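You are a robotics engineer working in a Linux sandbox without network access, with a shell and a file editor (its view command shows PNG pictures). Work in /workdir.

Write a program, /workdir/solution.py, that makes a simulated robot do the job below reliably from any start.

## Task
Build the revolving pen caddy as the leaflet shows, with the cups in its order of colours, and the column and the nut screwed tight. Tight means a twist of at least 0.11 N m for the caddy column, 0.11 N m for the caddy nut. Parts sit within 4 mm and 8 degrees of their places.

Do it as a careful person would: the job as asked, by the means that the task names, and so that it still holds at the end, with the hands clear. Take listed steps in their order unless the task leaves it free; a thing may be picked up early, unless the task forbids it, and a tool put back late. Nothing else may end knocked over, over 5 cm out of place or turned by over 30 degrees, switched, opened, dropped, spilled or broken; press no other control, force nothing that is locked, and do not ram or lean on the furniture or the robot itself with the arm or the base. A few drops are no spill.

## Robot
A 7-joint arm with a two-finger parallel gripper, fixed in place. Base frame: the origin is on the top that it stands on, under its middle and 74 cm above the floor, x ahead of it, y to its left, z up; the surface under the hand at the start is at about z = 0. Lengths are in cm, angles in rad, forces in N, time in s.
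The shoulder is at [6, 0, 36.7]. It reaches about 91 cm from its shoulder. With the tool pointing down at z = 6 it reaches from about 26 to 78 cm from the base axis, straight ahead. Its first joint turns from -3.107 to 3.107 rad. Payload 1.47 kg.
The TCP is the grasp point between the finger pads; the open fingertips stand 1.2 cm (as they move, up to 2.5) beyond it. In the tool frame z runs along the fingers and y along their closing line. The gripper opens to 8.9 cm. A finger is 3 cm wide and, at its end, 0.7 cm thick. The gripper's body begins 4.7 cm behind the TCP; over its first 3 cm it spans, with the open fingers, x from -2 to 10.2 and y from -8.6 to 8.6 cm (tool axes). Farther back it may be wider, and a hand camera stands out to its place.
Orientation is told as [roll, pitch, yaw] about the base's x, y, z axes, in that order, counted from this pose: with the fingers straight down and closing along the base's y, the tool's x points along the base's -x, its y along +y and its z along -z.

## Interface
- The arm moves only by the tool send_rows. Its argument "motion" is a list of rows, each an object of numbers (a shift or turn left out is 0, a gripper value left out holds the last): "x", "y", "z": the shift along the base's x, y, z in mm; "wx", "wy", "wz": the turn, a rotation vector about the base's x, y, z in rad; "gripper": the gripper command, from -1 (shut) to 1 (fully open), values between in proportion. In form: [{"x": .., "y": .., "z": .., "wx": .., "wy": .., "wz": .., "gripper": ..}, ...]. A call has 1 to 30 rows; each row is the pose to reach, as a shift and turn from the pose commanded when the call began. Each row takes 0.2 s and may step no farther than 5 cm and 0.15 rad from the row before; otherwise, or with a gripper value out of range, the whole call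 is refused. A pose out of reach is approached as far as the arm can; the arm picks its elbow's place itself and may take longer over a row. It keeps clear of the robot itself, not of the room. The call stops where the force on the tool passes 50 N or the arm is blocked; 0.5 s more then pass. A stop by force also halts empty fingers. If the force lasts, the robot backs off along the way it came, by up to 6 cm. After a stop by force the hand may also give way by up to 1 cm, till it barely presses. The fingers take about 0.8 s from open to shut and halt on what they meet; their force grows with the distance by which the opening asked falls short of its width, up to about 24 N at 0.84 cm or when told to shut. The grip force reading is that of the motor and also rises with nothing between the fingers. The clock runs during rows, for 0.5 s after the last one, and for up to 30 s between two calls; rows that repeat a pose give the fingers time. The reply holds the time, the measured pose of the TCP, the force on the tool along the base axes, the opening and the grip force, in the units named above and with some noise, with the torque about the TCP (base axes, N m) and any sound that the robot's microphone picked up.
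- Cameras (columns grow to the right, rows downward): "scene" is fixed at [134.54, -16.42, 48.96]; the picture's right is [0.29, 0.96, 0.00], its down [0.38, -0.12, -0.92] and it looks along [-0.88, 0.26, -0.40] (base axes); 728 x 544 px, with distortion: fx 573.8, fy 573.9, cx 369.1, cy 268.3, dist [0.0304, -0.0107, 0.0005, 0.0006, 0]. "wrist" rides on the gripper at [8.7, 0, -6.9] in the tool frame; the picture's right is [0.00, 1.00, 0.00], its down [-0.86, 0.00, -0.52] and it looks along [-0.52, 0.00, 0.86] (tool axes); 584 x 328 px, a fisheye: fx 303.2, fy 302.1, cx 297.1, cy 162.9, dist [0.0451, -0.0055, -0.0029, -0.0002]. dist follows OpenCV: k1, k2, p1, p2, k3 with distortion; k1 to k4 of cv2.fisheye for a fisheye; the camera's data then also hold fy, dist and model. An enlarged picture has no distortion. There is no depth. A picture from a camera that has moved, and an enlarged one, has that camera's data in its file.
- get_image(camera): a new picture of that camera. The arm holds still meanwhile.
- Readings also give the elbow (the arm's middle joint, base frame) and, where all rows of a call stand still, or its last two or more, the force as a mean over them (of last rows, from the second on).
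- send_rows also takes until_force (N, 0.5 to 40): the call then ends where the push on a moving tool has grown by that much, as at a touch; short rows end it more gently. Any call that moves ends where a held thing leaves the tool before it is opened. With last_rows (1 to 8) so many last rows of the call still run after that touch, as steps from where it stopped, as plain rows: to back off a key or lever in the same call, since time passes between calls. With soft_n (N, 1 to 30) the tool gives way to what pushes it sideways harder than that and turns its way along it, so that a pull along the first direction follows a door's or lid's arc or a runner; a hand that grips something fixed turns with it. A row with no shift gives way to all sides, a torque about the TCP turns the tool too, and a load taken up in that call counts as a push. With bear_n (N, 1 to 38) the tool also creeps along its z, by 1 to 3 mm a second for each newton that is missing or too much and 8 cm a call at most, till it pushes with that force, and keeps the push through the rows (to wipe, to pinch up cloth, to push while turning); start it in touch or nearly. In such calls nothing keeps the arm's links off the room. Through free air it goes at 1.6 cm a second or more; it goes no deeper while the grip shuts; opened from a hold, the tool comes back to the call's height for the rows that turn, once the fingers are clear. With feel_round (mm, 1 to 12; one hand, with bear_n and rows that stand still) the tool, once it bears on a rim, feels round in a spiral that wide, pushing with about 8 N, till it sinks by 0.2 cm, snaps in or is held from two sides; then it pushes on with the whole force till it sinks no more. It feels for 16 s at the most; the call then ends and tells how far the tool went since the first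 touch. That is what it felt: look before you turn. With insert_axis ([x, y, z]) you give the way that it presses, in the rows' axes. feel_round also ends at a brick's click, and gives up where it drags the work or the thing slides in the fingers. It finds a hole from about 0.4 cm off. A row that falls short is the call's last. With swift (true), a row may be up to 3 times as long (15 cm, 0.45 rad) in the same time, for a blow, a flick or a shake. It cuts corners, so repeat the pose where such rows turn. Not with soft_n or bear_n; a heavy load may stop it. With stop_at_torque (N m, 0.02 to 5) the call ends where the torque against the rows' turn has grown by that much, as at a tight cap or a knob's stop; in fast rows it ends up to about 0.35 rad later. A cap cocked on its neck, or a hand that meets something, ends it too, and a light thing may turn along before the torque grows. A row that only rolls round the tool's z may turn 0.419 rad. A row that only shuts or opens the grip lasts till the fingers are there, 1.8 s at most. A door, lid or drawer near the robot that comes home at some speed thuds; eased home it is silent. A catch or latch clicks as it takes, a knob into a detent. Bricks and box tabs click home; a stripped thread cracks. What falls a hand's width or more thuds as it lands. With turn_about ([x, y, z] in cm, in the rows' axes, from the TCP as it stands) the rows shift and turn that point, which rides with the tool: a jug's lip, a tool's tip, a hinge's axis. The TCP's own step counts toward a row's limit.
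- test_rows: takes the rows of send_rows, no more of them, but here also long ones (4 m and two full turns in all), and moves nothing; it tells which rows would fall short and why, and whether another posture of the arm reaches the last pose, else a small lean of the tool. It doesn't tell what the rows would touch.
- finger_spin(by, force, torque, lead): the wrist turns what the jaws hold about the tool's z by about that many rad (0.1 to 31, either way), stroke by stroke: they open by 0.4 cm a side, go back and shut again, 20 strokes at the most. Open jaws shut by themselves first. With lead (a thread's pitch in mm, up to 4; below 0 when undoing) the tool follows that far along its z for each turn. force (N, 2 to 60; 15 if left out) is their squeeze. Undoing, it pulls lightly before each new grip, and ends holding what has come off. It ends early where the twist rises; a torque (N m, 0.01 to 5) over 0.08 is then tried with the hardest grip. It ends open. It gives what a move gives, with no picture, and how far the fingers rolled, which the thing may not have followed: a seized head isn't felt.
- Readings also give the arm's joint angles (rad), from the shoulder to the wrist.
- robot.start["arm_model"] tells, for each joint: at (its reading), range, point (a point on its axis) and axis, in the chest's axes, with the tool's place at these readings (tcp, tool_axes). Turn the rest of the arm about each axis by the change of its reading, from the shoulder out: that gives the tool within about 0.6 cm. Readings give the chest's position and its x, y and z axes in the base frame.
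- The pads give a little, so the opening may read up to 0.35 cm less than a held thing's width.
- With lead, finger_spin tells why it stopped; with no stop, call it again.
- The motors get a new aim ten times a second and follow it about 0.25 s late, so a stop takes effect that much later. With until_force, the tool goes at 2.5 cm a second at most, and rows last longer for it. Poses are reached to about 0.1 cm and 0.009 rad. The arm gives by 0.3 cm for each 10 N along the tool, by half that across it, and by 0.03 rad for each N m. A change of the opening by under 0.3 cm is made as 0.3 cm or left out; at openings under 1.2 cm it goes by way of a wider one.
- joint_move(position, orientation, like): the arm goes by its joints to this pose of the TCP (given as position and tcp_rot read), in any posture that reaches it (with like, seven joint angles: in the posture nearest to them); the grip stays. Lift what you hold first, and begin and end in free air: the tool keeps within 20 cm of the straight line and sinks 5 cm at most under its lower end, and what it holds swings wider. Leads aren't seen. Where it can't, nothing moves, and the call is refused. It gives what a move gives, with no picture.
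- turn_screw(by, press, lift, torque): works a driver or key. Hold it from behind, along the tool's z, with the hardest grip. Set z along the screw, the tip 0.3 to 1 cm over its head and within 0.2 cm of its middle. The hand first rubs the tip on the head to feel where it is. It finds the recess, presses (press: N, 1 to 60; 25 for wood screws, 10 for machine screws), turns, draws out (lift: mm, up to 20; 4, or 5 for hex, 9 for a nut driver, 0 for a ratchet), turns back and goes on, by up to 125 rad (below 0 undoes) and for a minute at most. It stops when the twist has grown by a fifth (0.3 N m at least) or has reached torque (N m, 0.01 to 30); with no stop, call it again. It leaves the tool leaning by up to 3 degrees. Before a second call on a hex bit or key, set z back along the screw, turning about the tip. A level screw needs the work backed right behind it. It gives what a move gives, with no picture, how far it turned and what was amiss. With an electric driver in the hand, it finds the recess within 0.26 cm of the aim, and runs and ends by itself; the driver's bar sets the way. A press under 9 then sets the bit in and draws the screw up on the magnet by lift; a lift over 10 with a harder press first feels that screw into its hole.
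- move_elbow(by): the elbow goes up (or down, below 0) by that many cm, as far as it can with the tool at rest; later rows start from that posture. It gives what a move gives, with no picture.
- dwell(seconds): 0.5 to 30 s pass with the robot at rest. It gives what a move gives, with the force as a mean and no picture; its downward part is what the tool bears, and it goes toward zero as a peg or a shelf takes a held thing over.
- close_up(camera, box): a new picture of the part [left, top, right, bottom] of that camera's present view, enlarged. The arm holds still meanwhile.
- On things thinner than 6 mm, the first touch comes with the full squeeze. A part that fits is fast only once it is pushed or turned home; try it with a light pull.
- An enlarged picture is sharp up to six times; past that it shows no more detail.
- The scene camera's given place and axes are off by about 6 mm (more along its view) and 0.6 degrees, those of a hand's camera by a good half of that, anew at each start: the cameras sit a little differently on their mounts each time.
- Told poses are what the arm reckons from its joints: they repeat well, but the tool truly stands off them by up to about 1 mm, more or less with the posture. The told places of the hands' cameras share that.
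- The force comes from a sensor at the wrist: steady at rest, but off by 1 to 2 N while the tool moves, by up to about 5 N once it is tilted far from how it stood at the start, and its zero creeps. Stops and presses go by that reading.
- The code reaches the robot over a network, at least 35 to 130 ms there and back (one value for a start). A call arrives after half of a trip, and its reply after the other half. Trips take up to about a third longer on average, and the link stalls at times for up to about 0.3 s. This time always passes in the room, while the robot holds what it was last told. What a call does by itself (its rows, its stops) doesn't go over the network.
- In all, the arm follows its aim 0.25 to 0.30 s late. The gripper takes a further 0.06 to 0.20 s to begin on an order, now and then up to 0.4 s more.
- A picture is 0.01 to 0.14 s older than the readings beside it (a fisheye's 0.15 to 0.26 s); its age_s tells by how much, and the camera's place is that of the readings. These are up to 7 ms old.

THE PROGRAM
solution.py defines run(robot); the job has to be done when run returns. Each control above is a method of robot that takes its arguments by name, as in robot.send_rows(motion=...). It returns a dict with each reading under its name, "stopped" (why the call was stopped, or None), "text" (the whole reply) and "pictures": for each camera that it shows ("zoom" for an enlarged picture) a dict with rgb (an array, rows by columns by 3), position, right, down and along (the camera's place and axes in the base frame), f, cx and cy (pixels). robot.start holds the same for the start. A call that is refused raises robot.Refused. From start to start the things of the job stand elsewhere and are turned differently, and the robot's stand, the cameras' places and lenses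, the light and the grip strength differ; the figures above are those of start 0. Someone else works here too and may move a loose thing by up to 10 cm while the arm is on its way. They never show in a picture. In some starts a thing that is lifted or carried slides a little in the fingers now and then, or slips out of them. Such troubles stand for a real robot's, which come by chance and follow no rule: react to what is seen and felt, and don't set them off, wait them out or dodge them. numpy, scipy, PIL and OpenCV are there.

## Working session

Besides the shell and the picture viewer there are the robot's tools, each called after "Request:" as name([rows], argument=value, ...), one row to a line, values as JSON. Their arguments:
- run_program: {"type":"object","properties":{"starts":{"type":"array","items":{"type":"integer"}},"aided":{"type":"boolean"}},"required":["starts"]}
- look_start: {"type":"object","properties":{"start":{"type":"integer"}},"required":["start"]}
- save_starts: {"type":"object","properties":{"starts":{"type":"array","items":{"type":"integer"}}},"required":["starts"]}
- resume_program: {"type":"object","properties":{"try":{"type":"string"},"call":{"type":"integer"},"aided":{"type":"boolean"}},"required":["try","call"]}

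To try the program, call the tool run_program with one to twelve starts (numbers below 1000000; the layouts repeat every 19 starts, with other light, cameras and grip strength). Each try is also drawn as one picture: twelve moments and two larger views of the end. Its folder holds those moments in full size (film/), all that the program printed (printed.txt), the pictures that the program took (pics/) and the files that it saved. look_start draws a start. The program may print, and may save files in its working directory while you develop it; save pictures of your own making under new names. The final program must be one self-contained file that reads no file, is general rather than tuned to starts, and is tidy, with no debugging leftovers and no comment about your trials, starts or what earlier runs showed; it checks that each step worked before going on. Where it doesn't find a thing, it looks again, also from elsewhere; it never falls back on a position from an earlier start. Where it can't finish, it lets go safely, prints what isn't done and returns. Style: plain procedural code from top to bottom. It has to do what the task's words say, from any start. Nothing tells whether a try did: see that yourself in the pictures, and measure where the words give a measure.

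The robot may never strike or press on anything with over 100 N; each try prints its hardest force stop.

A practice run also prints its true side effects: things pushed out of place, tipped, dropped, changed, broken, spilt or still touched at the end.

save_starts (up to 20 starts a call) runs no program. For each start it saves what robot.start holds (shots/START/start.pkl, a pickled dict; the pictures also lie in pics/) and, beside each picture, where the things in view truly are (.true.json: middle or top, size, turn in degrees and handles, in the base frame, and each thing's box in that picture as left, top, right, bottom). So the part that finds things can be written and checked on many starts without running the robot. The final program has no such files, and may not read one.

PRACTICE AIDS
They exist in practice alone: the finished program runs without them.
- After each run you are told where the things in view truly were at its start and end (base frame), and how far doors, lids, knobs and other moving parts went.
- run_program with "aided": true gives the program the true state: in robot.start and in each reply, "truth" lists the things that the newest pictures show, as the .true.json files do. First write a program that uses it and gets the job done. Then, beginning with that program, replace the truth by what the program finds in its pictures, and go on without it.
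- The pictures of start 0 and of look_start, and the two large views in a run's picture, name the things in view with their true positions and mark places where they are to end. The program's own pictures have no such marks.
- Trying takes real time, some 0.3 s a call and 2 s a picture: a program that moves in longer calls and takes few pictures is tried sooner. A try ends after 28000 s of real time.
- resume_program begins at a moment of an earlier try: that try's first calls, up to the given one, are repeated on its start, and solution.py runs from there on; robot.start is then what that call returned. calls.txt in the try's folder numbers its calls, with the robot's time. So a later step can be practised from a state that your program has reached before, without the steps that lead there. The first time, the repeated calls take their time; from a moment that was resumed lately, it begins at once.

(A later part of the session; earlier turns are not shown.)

```bash
cd /workdir && sed -n 1,520p solution.py
```

```text
"""Builds the revolving pen caddy.

The hand camera maps the kit.  Each part is then measured, gripped, measured again in the
fingers, lowered into its place under a force guard and checked in a last picture.  A part that
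lies on its side, or stands where the large deck has to go, is first stood up on a free spot.
Lengths are in cm.  A part's pose is the middle "p" of its underside and its axis "a".
"""
import contextlib
import functools
import heapq
import itertools

import cv2
import numpy as np
from scipy.ndimage import distance_transform_edt
from scipy.spatial.transform import Rotation

UP = np.array([0.0, 0.0, 1.0])
TOOL_DOWN = np.diag([-1.0, 1.0, -1.0])
CAMERA_AT = np.array([8.7, 0.0, -6.9])
CAMERA_AXES = np.array([[0.0, 1.0, 0.0], [-0.8556, 0.0, -0.5176], [-0.5176, 0.0, 0.8556]])
CUBE = np.array(list(itertools.product((-1.0, 1.0), repeat=3)))
FULL_OPENING = 8.9
BOARD_HALF = np.array([33.8, 16.3])
BOARD_TOP = 0.9
BLOCK_HALF = np.array([2.65, 2.65, 3.0])
BLOCK_FLOOR = 1.3
MAP_CORNER = np.array([-70.0, -100.0, 0.0])
MAP_CELLS = np.array([180, 200, 45])

# How far the hand lifts a part and pushes one clear, how high a screwed part stands as its thread takes, and its twist.
RISE = 8.5
PUSH = 5.0
THREAD = 0.92
TWIST = 0.16

# How far a fit may shift a part along three axes and turn it about them.
FREE = (3.0, 3.0, 3.0, 0.5, 0.5, 0.5)
RESTING = (3.0, 3.0, 0.06, 0.025, 0.025, 0.5)
STANDING = (3.0, 3.0, 0.02, 0.002, 0.002, 0.5)
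TURNING = (0.5, 0.5, 0.04, 0.002, 0.002, 0.1)


def seats(count, spread, outer, inner, floor, top, bevel):
    """The cylinders that make a deck's ring of rimmed seats."""
    return [(spread * np.cos(angle), spread * np.sin(angle), *rest)
            for angle in np.arange(count) * 2 * np.pi / count
            for rest in ((outer, floor, top, 0, 0), (-inner, floor, top, 0, bevel))]


# For each deck: its seats' count and distance from the axis, and their rims' radii, floor, top and bevel.
SEATS = {"large deck": (5, 6.62, 2.74, 2.51, 0.46, 1.24, 0.22), "small deck": (4, 3.71, 1.94, 1.72, 0.46, 1.25, 0.22)}

# Each shape is a list of cylinders: x, y, radius (below 0 for a hole), low and high end, and the ends' bevels.
SHAPES = {
    "board": [(0, 0, 0, 0, BOARD_TOP, 0, 0)],
    "foot": [(0, 0, 6.2, 0, 1.2, 0, 0), (0, 0, 0.7, 0.9, 7.15, 0, 0.12), (0, 0, 0.29, 7.0, 8.23, 0, 0.09)],
    "ring": [(0, 0, 2.1, 0, 1.18, 0, 0), (0, 0, -0.75, 0, 1.18, 0.14, 0.14)],
    "large deck": [(0, 0, 9.52, 0, 0.46, 0, 0), (0, 0, 1.6, 0.46, 3.17, 0, 0), (0, 0, -0.73, 0, 3.17, 0, 0)]
    + seats(*SEATS["large deck"]),
    "collar": [(0, 0, 1.39, 0, 0.98, 0, 0), (0, 0, -0.74, 0, 0.98, 0.12, 0.12)],
    "column": [(0, 0, 1.1, 0, 7.53, 0, 0), (0, 0, 0.5, 7.53, 9.9, 0, 0.1), (0, 0, 0.3, 9.9, 11.0, 0, 0.11)],
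    "cup": [(0, 0, 2.4, 0, 7.99, 0.17, 0), (0, 0, -2.17, 0.4, 7.99, 0, 0)],
    "small deck": [(0, 0, 5.81, 0, 0.46, 0, 0), (0, 0, 1.09, 0.46, 2.39, 0, 0), (0, 0, -0.54, 0, 2.39, 0, 0)]
    + seats(*SEATS["small deck"]),
    "nut": [(0, 0, 0.89, 0, 1.81, 0, 0), (0, 0, 1.52, 1.81, 3.7, 0.2, 0.3)],
    "pot": [(0, 0, 1.6, 0, 2.98, 0.19, 0), (0, 0, -1.37, 0.38, 2.98, 0, 0)],
}

# Seen from above, each shape fills a disc of the first radius and fits into one of the second.  Plainest first.
SPOT_SIZES = {"foot": (5.5, 6.5), "block": (2, 3.5), "cup": (2, 5.5), "ring": (2, 2.5), "pot": (1.5, 2.5),
              "large deck": (8.5, 10), "small deck": (5, 6), "collar": (1.5, 2), "nut": (1, 2.5), "column": (3.5, 6),
              "shoulder": (1, 2)}

# Hue in degrees, its tolerance and the saturation at which a colour begins, against the board's colour.
COLOURS = {"red": (1, 12, 0.45), "orange": (26, 13, 0.5), "yellow": (49, 11, 0.5), "brass": (45, 12, 0.25),
           "wood": (30, 14, 0.15), "green": (142, 24, 0.18), "teal": (181, 17, 0.18), "blue": (225, 26, 0.2)}

# Where the pads may squeeze each shape: the radius there, and the lowest and highest level.
GRIP_ZONES = {"ring": (2.1, 0, 1.18), "large deck": (1.58, 1.3, 3.16), "collar": (1.39, 0, 0.98),
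              "column": (1.1, 3.0, 7.5), "cup": (2.4, 0.3, 8.0), "small deck": (1.09, 1.3, 2.38),
              "nut": (1.52, 2.0, 3.4), "pot": (1.6, 0.2, 2.98)}

# The leaflet's steps: shape, colour, level in the caddy, how deep it goes over or into what takes it, and its seat.
CUP_ORDER = ("blue", "green", "yellow", "red", "orange")
STEPS = [("foot", "dark", 0.0, 0.0, None), ("ring", "blue", 1.6, 6.63, None), ("large deck", "white", 2.8, 5.43, None),
         ("collar", "brass", 6.0, 2.23, None), ("column", "steel", 7.1, 1.13, None),
         *[("cup", colour, 3.38, 0.66, seat) for seat, colour in enumerate(CUP_ORDER)],
         ("small deck", "white", 14.62, 3.5, None), ("nut", "dark", 17.0, 1.1, None),
         *[("pot", "teal", 15.18, 0.7, seat) for seat in range(4)]]
DECK_OF = {"cup": "large deck", "pot": "small deck"}
SCREWED = ("column", "nut")

# What is known at the moment: the robot, its last readings and the map of the table.
S = {}


class Trouble(Exception):
    """A step did not work."""


class NoGrip(Trouble):
    """A part can't be gripped where it is now."""


# ---------------------------------------------------------------- geometry

def unit(v):
    return v / np.maximum(np.linalg.norm(v, axis=-1, keepdims=True), 1e-9)


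def turn(axis, angle):
    """Rotation matrices about one axis, one for each angle."""
    k = np.array([[0, -axis[2], axis[1]], [axis[2], 0, -axis[0]], [-axis[1], axis[0], 0]])
    angle = np.asarray(angle, float)[..., None, None]
    return np.eye(3) + np.sin(angle) * k + (1 - np.cos(angle)) * (k @ k)


def angle_between(a, b):
    return np.degrees(np.arccos(np.clip(np.sum(unit(a) * unit(b), -1), -1, 1)))


def swing(start, end):
    """The smallest rotation that takes one direction to another."""
    axis = np.cross(start, end)
    if np.linalg.norm(axis) < 1e-6:
        return np.eye(3) if start @ end > 0 else TOOL_DOWN
    return turn(unit(axis), np.radians(angle_between(start, end)))


def frame(axis):
    return swing(UP, axis)


def turn_between(R, other):
    return np.degrees(Rotation.from_matrix(other @ R.T).magnitude())


def circle(count):
    angle = np.arange(count) * 2 * np.pi / count
    return np.c_[np.cos(angle), np.sin(angle), np.zeros(count)]


def axes_of(part):
    return frame(part["a"]) @ turn(UP, part.get("spin", 0.0))


def posed(part, p, axes):
    level = frame(axes[:, 2]).T @ axes[:, 0]
    return dict(part, p=p, a=axes[:, 2], spin=np.arctan2(level[1], level[0]))


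def height_of(part):
    return max(cylinder[4] for cylinder in SHAPES[part["shape"]])


def radius_of(part):
    return max(cylinder[2] for cylinder in SHAPES[part["shape"]])


def middle_of(part):
    return part["p"] + part["a"] * height_of(part) / 2


def moved(part, shift, spin):
    """The part shifted, and turned about its middle."""
    axes = Rotation.from_rotvec(spin).as_matrix() @ axes_of(part)
    return posed(part, middle_of(part) + shift - axes[:, 2] * height_of(part) / 2, axes)


def flipped(part):
    return dict(part, p=2 * middle_of(part) - part["p"], a=-part["a"])


def in_room(held):
    """Where a part is, given its pose in the tool frame."""
    return posed(held, S["p"] + S["R"] @ held["p"], S["R"] @ axes_of(held))


def in_tool(part):
    return posed(part, (part["p"] - S["p"]) @ S["R"], S["R"].T @ axes_of(part))


def name_of(part):
    return (part["colour"] + " ") * (part["shape"] == "cup") + part["shape"]


# ---------------------------------------------------------------- kinematics

def load_arm(start):
    model, chest = start["arm_model"], np.array(start["chest position"])
    S["zero"], S["range"] = np.array(model["at"]), np.array(model["range"])
    S["pivots"], S["axes"] = np.array(model["point"]) + chest, unit(np.array(model["axis"]))
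    S["tcp"] = np.array(model["tcp"]) + chest
    S["tool"] = Rotation.from_matrix(np.array(model["tool_axes"]).T).as_matrix()


def forward(q):
    """The tool's place and axes, and each joint's pivot and axis, for rows of joint angles."""
    q = np.atleast_2d(q)
    R, shift = np.tile(np.eye(3), (len(q), 1, 1)), np.zeros((len(q), 3))
    pivots, axes = [], []
    for i in range(7):
        pivots.append(R @ S["pivots"][i] + shift)
        axes.append(R @ S["axes"][i])
        R = R @ turn(S["axes"][i], q[:, i] - S["zero"][i])
        shift = pivots[-1] - R @ S["pivots"][i]
    return R @ S["tcp"] + shift, R @ S["tool"], np.stack(pivots, 1), np.stack(axes, 1)


def postures(p, R, q=None):
    """Joint angles with the elbow on top for these poses, and which of them are usable."""
    p, R = np.atleast_2d(p), R.reshape(-1, 3, 3)
    if q is None:
        wrist = p - 24.7 * R[:, :, 2] - S["pivots"][0]
        q = np.tile([0.0, 0.0, 0.0, 1.9, 0.0, 1.2, 0.0], (len(p), 1))
        q[:, 0] = np.arctan2(wrist[:, 1], wrist[:, 0])
        now = forward(q)[1]
        q[:, 6] = np.arctan2(np.sum(R[:, :, 0] * now[:, :, 1], 1), np.sum(R[:, :, 0] * now[:, :, 0], 1))
    q = np.array(q)
    for _ in range(30):
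        at, now, pivots, axes = forward(q)
        miss = np.c_[p - at, 25 * Rotation.from_matrix(R @ now.transpose(0, 2, 1)).as_rotvec()]
        if np.abs(miss).max() < 0.02:
            break
        Jt = np.concatenate([np.cross(axes, at[:, None] - pivots), 25 * axes], 2)
        eased = Jt * np.array([1, 1, 0.05, 1, 1, 1, 1])[:, None]
        step = (eased @ np.linalg.solve(Jt.transpose(0, 2, 1) @ eased + 2 * np.eye(6), miss[..., None]))[..., 0]
        q += step / np.maximum(1, np.abs(step).max(1) / 0.4)[:, None]
        q[:, 3] = np.clip(q[:, 3], 0.55, 3.2)
    q[:, 6] = (q[:, 6] + np.pi) % (2 * np.pi) - np.pi
    usable = np.all((q > S["range"][:, 0] + 0.07) & (q < S["range"][:, 1] - 0.07), 1)
    usable &= (np.abs(miss).max(1) < 0.1) & (q[:, 3] > 0.68) & (np.abs(q[:, 4]) < 2.0)
    return q, usable & (np.abs(q[:, 2]) < 0.5) & (np.abs(q[:, 0]) < 2.3) & (q[:, 1] > S["lean back"])


# ---------------------------------------------------------------- room to move

def fingertip(opening):
    """How far the fingertips stand beyond the TCP."""
    return 5.5 * np.sqrt(1 - ((opening / 2 - 0.95) / 5.5) ** 2) - 3.04


@functools.lru_cache(maxsize=64)
def hand_balls(opening):
    """The hand as rows of x, y, z, radius and the gap to keep, in the tool frame."""
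    half, tip = opening / 2, fingertip(opening)
    elbow = np.array([np.interp(opening, [0, 4, 8.9], v) for v in ([4.5, 6.3, 8.0], [-4.6, -5.2, -7.2])])
    side = [(x, half + 0.35, tip - z, 0.35, 0.12)
            for x in (-1.15, -0.38, 0.38, 1.15) for z in (0.35, 1.1, 1.9, 2.8, 3.65)]
    side += [(x, half + 0.95, tip - z, 0.42, 0.2) for x in (-0.4, 0.4) for z in (1.25, 2.1, 3.0, 3.9)]
    side += [(x, half + 1.05, tip - 4.7, 0.75, 0.3) for x in (-0.8, 0.8)]
    side += [(0, half + 2.4, tip - 6.0, 1.0, 0.3), (0, *elbow, 1.0, 0.4),
             (0, (elbow[0] + 5) / 2, elbow[1] - 1, 1.0, 0.4)]
    side += [(x, y, -5.9, 1.2, 0.4) for x in (-1.1, 1.1) for y in (0.8, 2.4, 3.9)]
    side += [(x, y, -8.5, 2.0, 0.5) for x in (-0.8, 0.8) for y in (1.1, 3.2)]
    side += [(x, 2.2, -12.0, 3.0, 0.5) for x in (-0.5, 0.5)]
    side += [(-4.4, 0.7, z, 1.45, 0.4) for z in (-8.8, -10.8)] + [(0, 4.4, -16.6, 1.3, 0.5)]
    middle = [(0, 0, -16.0, 4.4, 0.6), (0, 0, -20.0, 4.6, 0.8), (0, 0, -24.5, 5.0, 0.8),
              (9.4, 0, -8.8, 2.2, 0.5), (7.0, 0, -10.3, 1.0, 0.5), (5.0, 0, -11.8, 1.0, 0.5)]
    return np.vstack([side, np.array(side) * [1, -1, 1, 1, 1], middle])


def part_balls(part):
    """Points on the outline of a part, in the form of hand_balls."""
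    points = [radius * circle(int(8 + 3 * radius)) + height * UP
              for x, y, radius, low, high, _, _ in SHAPES[part["shape"]] if radius > 0 and x == y == 0
              for height in np.linspace(low, high, 2 + int((high - low) / 2.5))]
    points = part["p"] + np.vstack(points) @ frame(part["a"]).T
    return np.c_[points, np.zeros(len(points)), np.full(len(points), 0.1)]


def cylinders_of(parts, holes=False):
    """Rows of middle, axis, radius and half length of the cylinders that these parts are made of."""
    rows = [np.zeros((0, 8))]
    for part in parts:
        x, y, radius, low, high, _, _ = np.array(SHAPES[part["shape"]]).T
        middles = part["p"] + np.c_[x, y, (low + high) / 2] @ axes_of(part).T
        rows.append(np.c_[middles, np.tile(part["a"], (len(x), 1)), radius, (high - low) / 2][(radius > 0) | holes])
    return np.vstack(rows)


def cylinder_distance(points, cylinder):
    offset = points - cylinder[:3]
    along = offset @ cylinder[3:6]
    out = np.sqrt(np.maximum(np.sum(offset * offset, -1) - along ** 2, 0)) - cylinder[6]
    along = np.abs(along) - cylinder[7]
    return np.hypot(np.maximum(out, 0), np.maximum(along, 0)) + np.minimum(np.maximum(out, along), 0)


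def box_distance(points, box):
    middle, axes, half = box
    out = np.abs((points - middle) @ axes) - half
    return np.linalg.norm(np.maximum(out, 0), axis=-1) + np.minimum(out.max(-1), 0)


def map_cells(points):
    return tuple(np.moveaxis(np.clip((points - MAP_CORNER + 0.5).astype(int), 0, MAP_CELLS - 1), -1, 0))


def clutter_distance(points):
    return S["clutter"][map_cells(points)]


def room_distance(points, cylinders, near):
    """Distance from points to the table, the boxes of the map and the cylinders; exact up to near."""
    distance = np.minimum(points[..., 2], clutter_distance(points))
    flat = points.reshape(-1, 3)
    low, high = flat.min(0), flat.max(0)
    for box in S["boxes"].values():
        if np.linalg.norm(box[0] - np.clip(box[0], low, high)) < np.linalg.norm(box[2]) + near:
            distance = np.minimum(distance, box_distance(points, box))
    for cylinder in cylinders:
        if np.linalg.norm(cylinder[:3] - np.clip(cylinder[:3], low, high)) < np.hypot(*cylinder[6:]) + near:
            distance = np.minimum(distance, cylinder_distance(points, cylinder))
    return distance


def off_board(points):
    """How far outside the board's rim these points lie; below 0 inside."""
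    middle, axes, _ = S["boxes"]["board"]
    return (np.abs((points - middle) @ axes)[..., :2] - BOARD_HALF).max(-1)


def off_board_direction(place):
    return circle(24)[np.argmax(off_board(place + circle(24)))]


def hand_room(p, R, balls, cylinders):
    """The free room round each ball at each pose, beyond the gap that it has to keep."""
    points = p[:, None] + balls[:, :3] @ R.transpose(0, 2, 1)
    return room_distance(points, np.vstack([cylinders, S["posts"]]), 9.0) - balls[:, 3] - balls[:, 4]


def funnel_room(p, R, balls):
    """How far each ball is within the space known to be free: high up, or in a funnel over the board."""
    points = p[:, None] + balls[:, :3] @ R.transpose(0, 2, 1)
    room = points[..., 2] - 29
    if "board" in S["boxes"]:
        funnel = 0.57 * points[..., 2] - 0.82 * off_board(points)
        room = np.maximum(room, np.minimum(funnel, points[..., 2] - S["unmapped"]))
    return room - balls[:, 3]


def arm_room(q, cylinders):
    """The free room round the elbow, the forearm and the wrist in each posture."""
    pivots = forward(q)[2]
    share = np.array([0.0, 0.35, 0.7, 1.0])[:, None]
    points = pivots[:, None, 3] * (1 - share) + pivots[:, None, 4] * share
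    room = (room_distance(points, cylinders, 12.0) - [8.0, 7.0, 7.0, 8.0]).min(1)
    return np.minimum(room, cylinder_distance(points, S["posts"][-1]).min(1) - 5.0)


def carried_balls(opening):
    held = S["held"]
    return np.vstack([hand_balls(opening)] + ([part_balls(held)] if held else []))


# ---------------------------------------------------------------- moving

def note(reply):
    """Keeps the readings of a reply."""
    S["p"], S["q"] = np.array(reply["position"], float), np.array(reply["joint angles"], float)
    S["R"] = Rotation.from_euler("xyz", reply["tcp_rot"]).as_matrix() @ TOOL_DOWN
    S["opening"] = reply["grip_width"]
    S["force"] = np.array(reply.get("mean force", reply["contact_force"]), float)
    return reply


def row(shift, spin=(0, 0, 0)):
    return dict(zip(("x", "y", "z", "wx", "wy", "wz"), map(float, np.r_[10 * np.array(shift), spin])))


def set_opening(opening):
    return note(S["robot"].send_rows(motion=[{"gripper": float(np.clip(2 * opening / FULL_OPENING - 1, -1, 1))}]))


def slide(p, R=None, step=3.0, **guards):
    """Moves the tool along a straight line; returns why it was stopped, or None."""
    R = S["R"] if R is None else R
    shift, spin = p - S["p"], Rotation.from_matrix(R @ S["R"].T).as_rotvec()
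    count = int(np.clip(np.ceil(max(np.linalg.norm(shift) / step, np.linalg.norm(spin) / 0.12)), 1, 30))
    rows = [row(shift * i / count, spin * i / count) for i in range(1, count + 1)]
    return note(S["robot"].send_rows(motion=rows, **guards))["stopped"]


def way_is_clear(start, end, balls, cylinders, gap):
    """Whether the joints can go straight from one posture to the other."""
    count = int(np.abs((end - start) * [3, 3, 2, 2, 1.5, 1.5, 0.6]).max() / 0.07) + 3
    share = np.linspace(0, 1, count)
    q = start + (end - start) * share[:, None]
    p, R = forward(q)[:2]
    room = np.minimum(hand_room(p, R, balls, cylinders).min(1), arm_room(q, cylinders))
    gone = np.r_[0, np.cumsum(np.linalg.norm(np.diff(p, axis=0), axis=1))]
    for free, wanted, grace in ((room, gap, 0.3), (funnel_room(p, R, balls).min(1), 0.0, 1.0)):
        near_ends = np.minimum(free[0] + 0.1 * gone, free[-1] + 0.1 * (gone[-1] - gone)) - grace
        if np.any(free < np.minimum(wanted, near_ends)):
            return False
    return True


def ladder(q):
    """Postures that lead up from this one: straight up at first, then to a high one with the tool down."""
    p, R = [v[0] for v in forward(q)[:2]]
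    rises = np.array([3.0, 7.0, 12.0])[:, None] * UP
    above, usable = postures(p + rises, np.tile(R, (3, 1, 1)), np.tile(q, (3, 1)))
    rungs = [q, *above[usable & (np.abs(above - q).max(1) < 1.0) & (p[2] < 35)]]
    high = np.array([q[0], -0.2, 0.0, 1.75, 0.0, 1.59, q[6]])
    return rungs + [rungs[-1] + share * (high - rungs[-1]) for share in (0.25, 0.6, 1.0)]


def shortest_way(q):
    """The postures on the shortest clear way to this one, or None."""
    balls, cylinders = carried_balls(S["opening"]), cylinders_of(S["parts"] + S["built"])
    nodes = np.array(ladder(S["q"]) + ladder(q)[::-1])
    places = forward(nodes)[0]
    ways, reached = [(0.0, [0])], set()
    while ways:
        length, way = heapq.heappop(ways)
        if way[-1] in reached or (len(way) > 1 and not way_is_clear(*nodes[way[-2:]], balls, cylinders, 2.0)):
            continue
        if way[-1] == len(nodes) - 1:
            return nodes[way]
        reached.add(way[-1])
        for k in range(way[-1] + 1, len(nodes)):
            heapq.heappush(ways, (length + 2 + np.linalg.norm(places[k] - places[way[-1]]), way + [k]))
    return None


def follow(q):
    """Leads the tool by rows along the way that it has when the joints go straight to this posture."""
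    share = np.linspace(0, 1, int(np.abs(q - S["q"]) @ [2, 2, 2, 1.5, 1, 1, 1] / 0.11) + 2)[1:, None]
    poses = list(zip(*forward(S["q"] + (q - S["q"]) * share)[:2]))
    for first in range(0, len(poses), 20):
        rows = [row(p - S["p"], Rotation.from_matrix(R @ S["R"].T).as_rotvec()) for p, R in poses[first:first + 20]]
        reply = note(S["robot"].send_rows(motion=rows))
        if reply["stopped"]:
            break
    return reply


def joint_move(q, pose=None):
    """Goes straight to a posture; tells whether the arm got there."""
    p, R = pose or [v[0] for v in forward(q)[:2]]
    angles = Rotation.from_matrix(R @ TOOL_DOWN).as_euler("xyz")
    try:
        reply = note(S["robot"].joint_move(position=p.tolist(), orientation=angles.tolist(), like=q.tolist()))
    except S["robot"].Refused:
        reply = follow(q)
    if reply["stopped"]:
        raise Trouble("the move was stopped: " + reply["stopped"])
    return np.linalg.norm(p - S["p"]) < 1.5 and turn_between(S["R"], R) < 6


def travel(p, R, q):
    """Goes to a pose in free air, keeping clear of all that is on the map; tells whether there was a way."""
    way = shortest_way(q)
    S["shunned"].append(q)
    if way is not None:
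        stops = [a + (b - a) * share for a, b in zip(way, way[1:])
                 for share in np.linspace(0, 1, 2 + int(abs(b[0] - a[0]) / 1.2))[1:]]
        if all(joint_move(stop) for stop in stops[:-1]) and joint_move(q, (p, R)):
            S["shunned"].pop()
            return True
    return False


def posture_cost(q):
    """A cost for postures near those with which something went wrong."""
    return sum(3 * np.exp(-np.sum((q - other) ** 2, 1) / 0.15) for other in S["shunned"])


def begin(robot):
    S.clear()
    S.update(robot=robot, parts=[], built=[], done=set(), held=None, spins={})
    S.update(mount=np.zeros(6), unmapped=13.0, shunned=[], tried=[])
    S["lean back"], S["clutter"] = -0.72, np.full(MAP_CELLS, 99.0)
    S["boxes"] = {"stand": (np.array([0.0, 3.5, 8.2]), np.eye(3), np.array([14.0, 17.5, 1.8]))}
    S["posts"] = np.array([[6, 0, 27, 0, 0, 1, 6.8, 17], [0, 0, 3.3, 0, 0, 1, 13, 3.3],
                           [-10, 17.5, 60, 0, 0, 1, 3.5, 50]], float)
    load_arm(robot.start)
    note(robot.start)



# ---------------------------------------------------------------- pictures

def camera_of(view):
    """The camera's place and its axes as rows, put right by what is known of the hand camera's mount."""
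    axes = np.array([view["right"], view["down"], view["along"]])
    return view["position"] + S["mount"][:3] @ axes, Rotation.from_rotvec(S["mount"][3:]).as_matrix().T @ axes


def pixels(view, points):
    place, axes = camera_of(view)
    seen = (points - place) @ axes.T
    off = np.maximum(np.hypot(seen[..., 0], seen[..., 1]), 1e-9)
    angle = np.minimum(np.arctan2(off, seen[..., 2]), 1.4)
    radius = fisheye(view, angle) if view.get("model") == "fisheye" else np.tan(angle)
    return seen[..., :2] * (radius / off)[..., None] * [view["f"], view.get("fy", view["f"])] + [view["cx"], view["cy"]]


def fisheye(view, angle):
    return angle * np.polyval(np.r_[view["dist"][::-1], 1], angle ** 2)


def sample(image, at):
    """The image's values at these pixels; NaN where it shows nothing."""
    flat = at.reshape(-1, 2).astype(np.float32)
    rows = np.resize(flat, (len(flat) // 1024 + 1, 1024, 2))
    values = cv2.remap(image, rows, None, cv2.INTER_LINEAR, borderValue=(np.nan,) * 4)
    return values.reshape(rows.size // 2, -1)[:len(flat)].reshape(at.shape[:-1] + image.shape[2:])


def covered(view, bodies):
    """The pixels behind which these convex bodies lie, each given by its corners."""
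    mask = np.zeros(view["rgb"].shape[:2], np.uint8)
    for corners in bodies:
        outline = np.clip(pixels(view, corners), -5000, 5000).round().astype(np.int32)
        cv2.fillConvexPoly(mask, cv2.convexHull(outline), 1)
```

```bash
cd /workdir && sed -n 520,1000p solution.py
```

```text
        cv2.fillConvexPoly(mask, cv2.convexHull(outline), 1)
    return mask > 0


def corners_of(cylinders, margin):
    ends = np.array([-1, 1])[:, None, None] * UP
    return [c[:3] + ((c[6] + margin) * circle(20) + (c[7] + margin) * ends).reshape(-1, 3) @ frame(c[3:6]).T
            for c in cylinders]


def view_of(picture):
    """A picture of the hand camera with the logarithm of its colours, in which the robot is blanked out."""
    view = dict(picture)
    view["log"] = cv2.GaussianBlur(np.log(picture["rgb"].astype(np.float32) + 12), (0, 0), 0.9)
    hand = [S["p"] + (ball[:3] + ball[3] * CUBE * [1.1, 1.05, 1.25]) @ S["R"].T
            for ball in hand_balls(S["opening"]) if ball[2] > -7.5]
    view["log"][covered(view, hand)] = np.nan
    return view


def plan_grid(half, pitch, height):
    """Points on a level plane, in rows along y and columns along x."""
    x, y = (np.arange(-h, h + pitch / 2, pitch) for h in half)
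    return np.stack(np.meshgrid(x, y, [height]), -1)[:, :, 0]


def mean_of(stack, least=1.0):
    """The mean along the first axis of the values that aren't NaN, counting at least so many."""
    stack = np.array(stack)
    return np.nansum(stack, 0) / np.maximum(np.sum(~np.isnan(stack), 0), least)


# ---------------------------------------------------------------- the board

def board_rim():
    """Points round the board in its own frame, and the directions that lead off it."""
    points, outward = [], []
    for axis, side in itertools.product((0, 1), (-1, 1)):
        along = np.arange(1 - BOARD_HALF[1 - axis], BOARD_HALF[1 - axis], 1.5)
        across = side * np.eye(3)[axis]
        points.append(BOARD_HALF[axis] * across + along[:, None] * np.eye(3)[1 - axis] + BOARD_TOP * UP)
        outward.append(np.tile(across, (len(along), 1)))
    return np.vstack(points), np.vstack(outward)


def find_board(views):
    """The board, roughly: the dark oblong of its size on the light table."""
    grid = plan_grid((70, 90), 1.0, 0.6) + [30, 0, 0]
    plans = [sample(view["log"].mean(2), pixels(view, grid)) for view in views]
    slope = mean_of([np.clip(np.gradient(plan), -0.15, 0.15) for plan in plans]).astype(np.float32)
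    slope = [cv2.GaussianBlur(s, (0, 0), 0.8) for s in slope[::-1]]
    points, outward = board_rim()
    best = (-np.inf,)
    for yaw in np.radians(np.arange(0, 180, 2.0)):
        axes = turn(UP, yaw)
        cells = np.round(points @ axes.T).astype(int) + 40
        score = 0
        for k in (0, 1):
            kernel = np.zeros((81, 81), np.float32)
            np.add.at(kernel, (cells[:, 1], cells[:, 0]), outward @ axes[k])
            score = score + cv2.filter2D(slope[k], -1, kernel, borderType=cv2.BORDER_CONSTANT)
        if score.max() > best[0]:
            best = score.max(), grid.reshape(-1, 3)[score.argmax()] * [1, 1, 0], yaw
    return dict(shape="board", p=best[1], a=UP, spin=best[2])


def board_tiles():
    """The corners of small oblongs that cover the board, all but its very rim."""
    middle, axes, _ = S["boxes"]["board"]
    half = (BOARD_HALF - 0.7) / [8, 4]
    return [middle + np.c_[half * (CUBE[::2, :2] + (x, y)), np.full(4, BOARD_TOP)] @ axes.T
            for x in range(-7, 8, 2) for y in range(-3, 4, 2)]


def board_colour(view):
    """The board's colour in this picture, or in the last one that showed enough of it."""
    middle, axes, _ = S["boxes"]["board"]
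    points = middle + plan_grid(BOARD_HALF - 1, 1.0, BOARD_TOP).reshape(-1, 3) @ axes.T
    colours = sample(view["log"], pixels(view, points))
    shown = ~np.isnan(colours[:, 0])
    colours = colours[shown][thickness(cylinders_of(S["parts"] + S["built"]), camera_of(view)[0], points[shown]) == 0]
    if len(colours) > 25:
        S["board colour"] = np.median(colours, 0)
    return S.get("board colour")


def colour_map(view, colour):
    """How surely each pixel has this colour, from 0 to 1."""
    if view.get("colour") != colour:
        if "board colour" not in view:
            view["board colour"] = board_colour(view)
        tint = view["log"] - view["board colour"]
        light, tint = tint.mean(2), tint @ np.complex64(np.exp(2j * np.pi * np.arange(3) / 3))
        grey = np.clip((0.3 - np.abs(tint)) / 0.1, 0, 1)
        if colour in ("white", "steel"):
            share = grey * (light - 0.12) / 0.3
        elif colour == "dark":
            share = grey * (4 * np.minimum((tint * np.exp(1j)).real, 0.05) - light - 0.17) / 0.3
        else:
            hue, tolerance, least = COLOURS[colour]
            miss = np.abs(np.angle(tint * np.exp(-1j * np.radians(hue)), True))
            share = np.clip((np.abs(tint) - least) / (0.15 + least / 2), 0, 1) * np.clip(3 - 3 * miss / tolerance, 0, 1)
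        view["colour"], view["colour map"] = colour, np.clip(share, 0, 1).astype(np.float32)
    return view["colour map"]


# ---------------------------------------------------------------- fitting parts to pictures

def thickness(cylinders, eye, points, beyond=0.0):
    """How much material lies on the rays from the eye to the points, and so far beyond them."""
    length = np.linalg.norm(points - eye, axis=-1, keepdims=True)
    rays, start, axis = (points - eye) / length, eye - cylinders[:, :3], cylinders[:, 3:6]
    climb, level = rays @ axis.T + 1e-9, np.sum(start * axis, 1)
    start = start - level[:, None] * axis
    a, b = np.maximum(1 - climb ** 2, 1e-9), rays @ start.T
    root = np.sqrt(np.maximum(b * b - a * (np.sum(start * start, 1) - cylinders[:, 6] ** 2), 0))
    middle, half = -level / climb, cylinders[:, 7] / np.abs(climb)
    enter = np.maximum(np.maximum((-b - root) / a, middle - half), 0)
    leave = np.minimum(np.minimum((-b + root) / a, middle + half), length + beyond)
    return np.maximum(leave - enter, 0) @ np.sign(cylinders[:, 6])


def edges_of(part, eye, others):
    """The part's edge points that the eye sees, and the directions across the edges, away from the material."""
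    own, axes, axis = cylinders_of([part], True), axes_of(part), part["a"]
    if part["shape"] == "board":
        points, outward = (v @ axes.T for v in board_rim())
        tangents = np.cross(UP, outward)
        return part["p"] + points, unit(np.cross(part["p"] + points - eye, tangents)), tangents
    edges = []
    for middle, radius, half, drawn in zip(own[:, :3], own[:, 6], own[:, 7], SHAPES[part["shape"]]):
        spokes = circle(int(14 + 9 * abs(radius))) @ axes.T
        around, out = spokes @ np.cross(axis, np.eye(3)), np.sign(radius) * spokes
        for end, bevel in zip((-1, 1), drawn[5:]):
            corner = middle + radius * out + end * half * axis
            for cut in [end * axis, out][:1 + (bevel > 0)]:
                edges.append(np.hstack([corner - bevel * cut, around, out + end * axis, np.full((len(out), 1), bevel)]))
        toward = eye - middle - axis * (axis @ (eye - middle))
        if 0 < radius < np.linalg.norm(toward) and half > 0.45:
            line = middle + np.linspace(0.25 - half, half - 0.25, int(3 + 4 * half))[:, None] * axis
            for side in (-1, 1):
                spoke = turn(axis, side * np.arccos(radius / np.linalg.norm(toward))) @ unit(toward)
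                edges.append(np.hstack([line + radius * spoke, np.tile(np.r_[axis, spoke, 0], (len(line), 1))]))
    edges = np.vstack(edges)
    edges = edges[thickness(np.vstack([own, others]), eye, edges[:, :3]) < 0.06 + 1.45 * edges[:, 9]]
    points, tangents, outward = edges[:, :3], edges[:, 3:6], edges[:, 6:9]
    across = unit(np.cross(points - eye, tangents))
    return points, across * np.where(np.sum(across * outward, 1) < 0, -1, 1)[:, None], tangents


def match(view, image, points, across, tangents, reach):
    """For each edge point: how far across it the image has an edge, how clear that is, and the pixel size.

    An image of one layer tells where a colour is, and counts only edges that lead out of it."""
    at = pixels(view, points)
    step = (pixels(view, points + 0.01 * across) - at) / 0.01
    side = unit(pixels(view, points + 0.01 * tangents) - at)
    pixel = 1 / np.linalg.norm(step, axis=1)
    pitch = np.maximum(pixel, reach / 20)
    count = int(np.clip(reach / np.median(pitch), 2, 20))
    line = at[:, None] + (np.arange(-count - 2, count + 3) * pitch[:, None])[..., None] * step[:, None]
    profile = sum(sample(image, line + shift * side[:, None]) for shift in (-1.5, 0, 1.5)) / 3
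    change = profile[:, 2:] - profile[:, :-2]
    strength = np.linalg.norm(change, axis=2) if image.ndim == 3 else np.maximum(-0.5 * change, 0)
    shown = ~np.isnan(strength[:, count:count + 3]).any(1)
    before, peak, after = (np.nan_to_num(strength[:, k:2 * count + 1 + k]) for k in range(3))
    clear = np.where((peak >= before) & (peak > after), peak ** 2 / (peak ** 2 + 0.01), 0)
    if image.ndim == 2:
        clear *= peak > 0.5 * peak.max(1, keepdims=True)
    index = np.arange(-count, count + 1)
    best = np.arange(len(at)), np.argmax(clear * np.exp(-(index / count) ** 2), 1)
    finer = (after - before)[best] / np.maximum(2 * (2 * peak - before - after)[best], 1e-6)
    return (index[best[1]] + np.clip(finer, -0.5, 0.5)) * pitch, np.where(shown, clear[best], np.nan), pixel


def observe(part, view, reach, by_colour, others):
    """Matches a part's edges in one picture; by colour, only those of its outline."""
    eye = camera_of(view)[0]
    points, across, tangents = edges_of(part, eye, others)
    keep = ~np.isnan(sample(view["log"], pixels(view, points))[:, 0])
    if by_colour:
        keep &= thickness(cylinders_of([part]), eye, points + 0.12 * across, 50.0) == 0
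    if keep.sum() < 8:
        return None
    points, across, tangents = points[keep], across[keep], tangents[keep]
    image = colour_map(view, part["colour"]) if by_colour else view["log"]
    offset, clear, pixel = match(view, image, points, across, tangents, reach)
    keep = ~np.isnan(clear)
    return [v[keep] for v in (points, across, offset, clear, pixel)] if keep.sum() >= 8 else None


def fit(parts, views, reaches, by_colour=False, slack=FREE, axes=np.eye(3), others=(), mount=False):
    """Moves parts till their edges lie on those in the pictures; with mount, the hand camera moves too.

    All parts shift as one.  slack tells how far they may shift along these axes and turn about them."""
    parts = list(parts)
    stiffness = np.r_[slack[:3], np.tile(slack[3:], len(parts)), np.repeat([0.4, 0.008], 3)] ** -2.0
    gone = np.r_[np.zeros(3 + 3 * len(parts)), S["mount"] * mount]
    for reach in reaches:
        rows, offsets, weights, spreads = [], [], [], []
        for (k, part), view in itertools.product(enumerate(parts), views):
            seen = observe(part, view, reach, by_colour, cylinders_of([*others, *parts[:k], *parts[k + 1:]], True))
            if seen:
                points, across, offset, clear, pixel = seen
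                eye, camera = camera_of(view)
                rows.append(np.zeros((len(points), len(gone))))
                rows[-1][:, :3] = across @ axes
                rows[-1][:, 3 * k + 3:3 * k + 6] = np.cross(points - middle_of(part), across) @ axes
                rows[-1][:, -6:] = -np.c_[across @ camera.T, np.cross(points - eye, across) @ camera.T] * mount
                offsets.append(offset)
                weights.append(clear * min(1.0, 60 / len(points)))
                spreads.append(np.sqrt((0.5 * pixel) ** 2 + (0.12 * reach) ** 2 + 0.012 ** 2))
        if not rows:
            break
        J, offset, weight, spread = np.vstack(rows), *map(np.concatenate, (offsets, weights, spreads))
        step = np.zeros(len(gone))
        for tolerance in (8.0, 4.0, 2.0, 1.5, 1.5):
            trust = weight / spread ** 2 / (1 + ((offset - J @ step) / (tolerance * spread)) ** 2) ** 1.5
            step = np.linalg.solve((J.T * trust) @ J + np.diag(stiffness), (J.T * trust) @ offset - stiffness * gone)
        gone += step
        parts = [moved(part, axes @ step[:3], axes @ spin) for part, spin in zip(parts, step[3:].reshape(-1, 3))]
        if mount:
            S["mount"] = gone[-6:].copy()
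    return parts


def support(part, views, by_colour=False, others=(), loose=0.05):
    """The share of the part's edge points that the pictures bear out, and how many were in sight."""
    found = [observe(part, view, 0.1 + loose, by_colour, cylinders_of(others, True)) for view in views]
    borne = [clear * np.exp(-(offset / np.hypot(1.3 * pixel, loose + 0.07 * by_colour)) ** 2)
             for _, _, offset, clear, pixel in filter(None, found)]
    borne = np.concatenate(borne + [[]])
    return borne.sum() / max(len(borne), 20), len(borne)


# ---------------------------------------------------------------- other things on the table

def rays_of(view, at):
    """The directions in which the hand camera sees these pixels."""
    off = (at - [view["cx"], view["cy"]]) / [view["f"], view["fy"]]
    angles = np.linspace(0, 1.3, 200)
    angle = np.interp(np.linalg.norm(off, axis=1), fisheye(view, angles), angles)
    return np.c_[unit(off) * np.sin(angle)[:, None], np.cos(angle)] @ camera_of(view)[1]


def raised_marks(views):
    """The places of the marks above the table that two pictures have in common."""
    finder, marks, places = cv2.SIFT_create(1500, contrastThreshold=0.02), [], [np.zeros((0, 3))]
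    for view in views:
        grey = cv2.normalize(cv2.cvtColor(view["rgb"], cv2.COLOR_RGB2GRAY), None, 0, 255, cv2.NORM_MINMAX)
        spots, looks = finder.detectAndCompute(grey, np.uint8(~np.isnan(view["log"][..., 0])))
        if len(spots) > 10:
            marks.append((camera_of(view)[0], rays_of(view, cv2.KeyPoint_convert(spots)), unit(np.sqrt(looks))))
    for (eye, rays, looks), (other_eye, other_rays, other_looks) in itertools.combinations(marks, 2):
        base, cosine = other_eye - eye, rays @ other_rays.T
        far = ((rays @ base)[:, None] - cosine * (other_rays @ base)) / np.maximum(1 - cosine ** 2, 1e-6)
        height = eye[2] + far * rays[:, 2:]
        meet = (np.abs(unit(np.cross(rays, base)) @ other_rays.T) < 0.025) & (cosine < 0.98)
        likeness = np.where(meet & (far > 10) & (height < 34), looks @ other_looks.T, 0)
        second, first = np.sort(likeness, 1)[:, -2:].T
        best = likeness.argmax(1)
        sure = (first > 0.87) & (1 - first < 0.7 * (1 - second)) & (likeness.argmax(0)[best] == np.arange(len(best)))
        places.append((eye + rays * far[np.arange(len(best)), best][:, None])[sure])
    places = np.vstack(places)
    return places[places[:, 2] > 2.5]


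def map_clutter(views):
    """Maps what stands beside the board.  Whatever may rise behind it counts as taken, too."""
    marks = raised_marks(views)
    marks = marks[(off_board(marks) > 1) & (box_distance(marks * [1, 1, 0] + 8 * UP, S["boxes"]["stand"]) > 2.5)]
    for cylinder in cylinders_of(S["parts"]):
        marks = marks[cylinder_distance(marks, cylinder) > 3]
    marks = marks[np.sum(np.linalg.norm(marks[:, None] - marks, axis=2) < 3.5, 1) > 5]
    free = np.ones(MAP_CELLS, bool)
    for mark in marks[off_board(marks) > 0.4 * marks[:, 2]]:
        for behind in range(0, 20, 2):
            x, y, z = map_cells(mark + behind * (off_board_direction(mark) + 1.4 * UP))
            free[x, y, :min(z, 27) + 1] = False
    if not free.all():
        S["clutter"] = distance_transform_edt(free) - 1.5


# ---------------------------------------------------------------- finding parts

def spots(shape, colour, views, known, heights=(1.7, 4.0, 7.0, 11.0, 17.0)):
    """Places where a thing of this colour and about this size may be, the likeliest first.

    Steel shows only against the board."""
    middle, axes, half = S["boxes"]["stand"]
    alike = [part for part in known if part["colour"] in (colour, *COLOURS) or colour == "steel"]
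    hidden = corners_of(cylinders_of(alike), 0.35) + [middle + (half + 0.5) * CUBE]
    maps = [np.where(covered(view, hidden), np.float32(np.nan), colour_map(view, colour)) for view in views]
    middle, axes, half = S["boxes"]["board"]
    if colour == "steel":
        maps = [m * covered(view, board_tiles()) for m, view in zip(maps, views)]
    inner, outer = SPOT_SIZES[shape]
    apart = np.linalg.norm(plan_grid((outer + 2, outer + 2), 0.5, 0), axis=2)
    core, halo = np.float32(apart <= inner), np.float32(np.abs(apart - outer - 1) <= 1)
    found = []
    for height in heights[:5 if S["built"] else 2]:
        grid = middle + plan_grid(BOARD_HALF + 24, 0.5, height) @ axes.T
        for view in views:
            if height not in view:
                view[height] = pixels(view, grid).astype(np.float32)
        plan = np.float32(mean_of([sample(m, view[height]) for m, view in zip(maps, views)], min(2, len(views))))
        score = cv2.filter2D(plan, -1, core / core.sum() - halo / halo.sum()) - 0.004 * height
        peaks = (score == cv2.dilate(score, core.astype(np.uint8))) & (score > 0.15)
        found += zip(score[peaks], grid[peaks])
    places = []
    for _, place in sorted(found, key=lambda f: -f[0]):
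        if clutter_distance(place) > 0 and all(np.linalg.norm((place - other)[:2]) > inner + 1 for other in places):
            places.append(place)
    return places


def lowest(part):
    return part_balls(part)[:, 2].min()


def guesses(shape, colour, place):
    """The ways in which a part may rest at this place."""
    sides = circle(12) if shape == "column" else circle(8)[:8 if shape == "nut" else 4]
    axes = [UP] if shape == "foot" or shape in SEATS else [UP, *sides] + [-UP] * (shape == "nut")
    if abs(off_board(place)) < 2.5:
        axes.append(unit(UP + 0.45 * off_board_direction(place)))
    parts = [dict(shape=shape, colour=colour, p=place, a=axis) for axis in axes]
    parts = [dict(part, p=2 * place - middle_of(part) + shift * part["a"]) for part in parts
             for shift in ((-1, 1, 3) if shape == "column" and part["a"] is not UP else (0,))]
    if place[2] < 5:
        floor = BOARD_TOP * np.clip(0.5 - off_board(place) / 3, 0, 1)
        parts = [dict(part, p=part["p"] + (floor - lowest(part)) * UP) for part in parts]
    return parts


def best_spin(deck, views, others=()):
    """The deck turned so that its seats lie on those in the pictures, and no farther than they call for."""
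    half = np.pi / SEATS[deck["shape"]][0]
    turned = {angle: dict(deck, spin=deck.get("spin", 0.0) + angle) for angle in [0, *np.arange(-half, half, 0.05)]}
    return turned[max(turned, key=lambda a: support(turned[a], views, others=others, loose=0.15)[0] + 0.02 * (a == 0))]


def sharpness(view, place):
    """Pixels per cm at this place."""
    return view["f"] / np.linalg.norm(view["position"] - place)


def open_end(part, views):
    """How surely the top of a cup or pot is its open end, which is much darker within than on its rim."""
    outer, inner = (abs(cylinder[2]) for cylinder in SHAPES[part["shape"]])
    radii = np.array([(outer + inner) / 2, 0.35 * inner, 0.6 * inner, 0.75 * inner])
    rings, evidence = radii[:, None, None] * (circle(24) @ axes_of(part).T), 0.0
    for view, end in itertools.product(views, (-1, 1)):
        middle = middle_of(part) + end * part["a"] * height_of(part) / 2
        light = sample(view["log"], pixels(view, middle + rings)).mean(2)
        sharp = min(1, sharpness(view, middle) / 30) ** 2
        darker = np.median(light[0]) - np.percentile(light[1:], 15) - 0.1 - 0.38 * sharp
        facing = np.clip(3 * end * unit(view["position"] - middle) @ part["a"] - 0.4, 0, 1)
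        evidence += end * facing * sharp * np.nan_to_num(np.clip(darker, -0.2, 0.3))
    return evidence


def score_of(part, views, others):
    """How well the pictures bear a part out, from 0 to 1."""
    share = 0.2 if part["colour"] in ("dark", "steel") else 0.4
    by_colour = support(part, views, True, others)[0] if part["colour"] != "steel" else 0.5
    return share * by_colour + (1 - share) * support(part, views, False, others)[0]


def settle(part, views, others, by_colour=True):
    """The part fitted from a rough pose, and its score.  Only sharp pictures can tilt or lift it much."""
    sharp = max(sharpness(view, part["p"]) for view in views) > 15
    rough, fine = (STANDING,) * 2 if part["shape"] == "foot" else (RESTING, FREE if sharp else RESTING)
    if lowest(part) > 1.5:
        rough = fine = FREE
    by_colour &= part["colour"] != "steel"
    part, = fit([part], views, (1.6, 1.2, 0.8, 0.6)[not by_colour:], by_colour, rough, others=others)
    part, = fit([part], views, (0.6, 0.5, 0.4, 0.3), by_colour, fine, others=others)
    if part["shape"] in SEATS:
        part = best_spin(part, views, others)
    part, = fit([part], views, (0.3, 0.2), False, fine, others=others)
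    if part["shape"] in ("cup", "pot") and open_end(part, views) + 0.03 * part["a"][2] < 0:
        part = flipped(part)
    if part["shape"] in ("ring", "collar") and part["a"][2] < 0:
        part = flipped(part)
    part, = fit([part], views, (0.15, 0.1), False, fine, others=others)
    twin = any(other["shape"] == part["shape"] and np.linalg.norm(middle_of(other) - middle_of(part)) < radius_of(part)
               for other in others)
    return part, score_of(part, views, others) * (lowest(part) > -0.7 and not twin)


def best_fit(shape, colour, place, views, known, first=()):
    """The best match for a part near this place, and its score; the first guesses may be given."""
    views = [view for view in views if not np.isnan(sample(view["log"], pixels(view, place + 1.5 * circle(4)))).all()]
    views = sorted(views, key=lambda view: -sharpness(view, place))[:4]
    others = [other for other in known if np.linalg.norm(other["p"] - place) < 22]
    best = None, 0.0
    rounds = [(first, False), (first, True), (None, True), (None, False), (None, False)]
    for starts, by_colour in rounds[:3 if colour == "steel" else 5]:
        if views and best[1] < 0.58:
            starts = guesses(shape, colour, place) if starts is None else starts
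            best = max([best] + [settle(start, views, others, by_colour) for start in starts], key=lambda b: b[1])
            place = (place + middle_of(best[0])) / 2 if best[0] else place
    return best


def find(shape, colour, views, known):
    """Matches for a part in these pictures with their scores, the best first."""
    if shape == "column":
        places = spots(shape, colour, views, known, [2.0])[:2]
        places += [place - 2 * UP for place in spots("shoulder", colour, views, known, [8.4])[:2]]
    else:
        places = spots(shape, colour, views, known)[:4]
    found = []
    for place in places:
        part, score = best_fit(shape, colour, place, views, known)
        if part:
            found.append((part, score - 0.01 * max(0, off_board(place) - 5)))
            if found[-1][1] > 0.58:
                break
    return sorted(found, key=lambda f: -f[1])


# ---------------------------------------------------------------- looking

def look(target=None, radius=None):
    """A picture from where the hand is; given a target, an enlarged one of so wide a ring round it."""
    robot = S["robot"]
    note(robot.dwell(seconds=0.5))
    if target is None:
        return view_of(robot.get_image(camera="wrist")["pictures"]["wrist"])
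    right, down, along = CAMERA_AXES @ S["R"].T
    lens = dict(robot.start["pictures"]["wrist"], right=right, down=down, along=along)
    lens["position"] = S["p"] + S["R"] @ CAMERA_AT
    size = np.array(lens["rgb"].shape[1::-1])
    half = np.clip(lens["f"] * radius / np.linalg.norm(target - lens["position"]), 30, size[1] / 2)
    middle = np.clip(pixels(lens, target), half, size - half)
    box = [int(v) for v in np.r_[middle - half, middle + half]]
    return view_of(robot.close_up(camera="wrist", box=box)["pictures"]["zoom"])


def joint_travel(q):
    """A measure of how far the arm has to go to these postures."""
    return np.abs(q - S["q"]) @ [1.0, 1.0, 0.0, 0.7, 0.4, 0.4, 0.25]


def go_to_best(p, R, cost, gap=1.5):
    """Travels to the cheapest of these poses that the arm can reach with room to spare."""
    q, usable = postures(p, R)
    p, R, q, cost = p[usable], R[usable], q[usable], cost[usable]
    if len(q):
        cylinders, balls = cylinders_of(S["parts"] + S["built"]), carried_balls(S["opening"])
        room = np.minimum(hand_room(p, R, balls, cylinders), funnel_room(p, R, balls) + gap).min(1)
        room = np.minimum(room, arm_room(q, cylinders))
        cost = cost + 0.5 * joint_travel(q) + np.maximum(0, np.abs(q[:, 4]) - 0.8) + posture_cost(q)
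        for k in [k for k in np.argsort(cost) if room[k] > gap][:6]:
            if travel(p[k], R[k], q[k]):
                return True
    return False


def aim_camera(target, distance, tilt=25.0, earlier=(), across=None, along=0 * UP, others=()):
    """Points the camera at a target from about this tilt, past the other parts and not as in earlier views.

    With across, the picture's long side lies in that direction; with along, the camera rather looks along that line."""
    sights = np.vstack([UP] + [np.cos(t) * UP + np.sin(t) * circle(12) for t in np.radians([13, 26, 40, 54])])
    cost = np.abs(angle_between(sights, UP) - tilt) / 15 - 8 * np.minimum(np.abs(sights @ along), 0.6)
    near = target + np.vstack([1.5 * circle(6), 0 * UP])
    cost += [6 * np.mean(thickness(cylinders_of(others), target + distance * s, near) > 0) for s in sights]
    for view in earlier:
        cost += np.maximum(0, 50 - angle_between(sights, view["position"] - target)) / 10
    aimed = turn(UP, np.arange(12) * np.pi / 6) @ TOOL_DOWN @ turn(np.array([0.0, 1.0, 0.0]), 0.44)
    R = np.vstack([frame(sight) @ aimed for sight in sights])
    sights, cost = np.repeat(sights, 12, 0), np.repeat(cost, 12)
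    cost += angle_between(R[:, :, 2], -UP) / 40
    if across is not None:
        cost += 4 * (1 - np.abs(R[:, :, 1] @ across))
    for view in earlier:
        cost += 0.7 * (1 + R[:, :, 1] @ view["right"])
    for farther in (1.0, 1.25, 1.6):
        if go_to_best(target + farther * distance * sights - R @ CAMERA_AT, R, cost):
```

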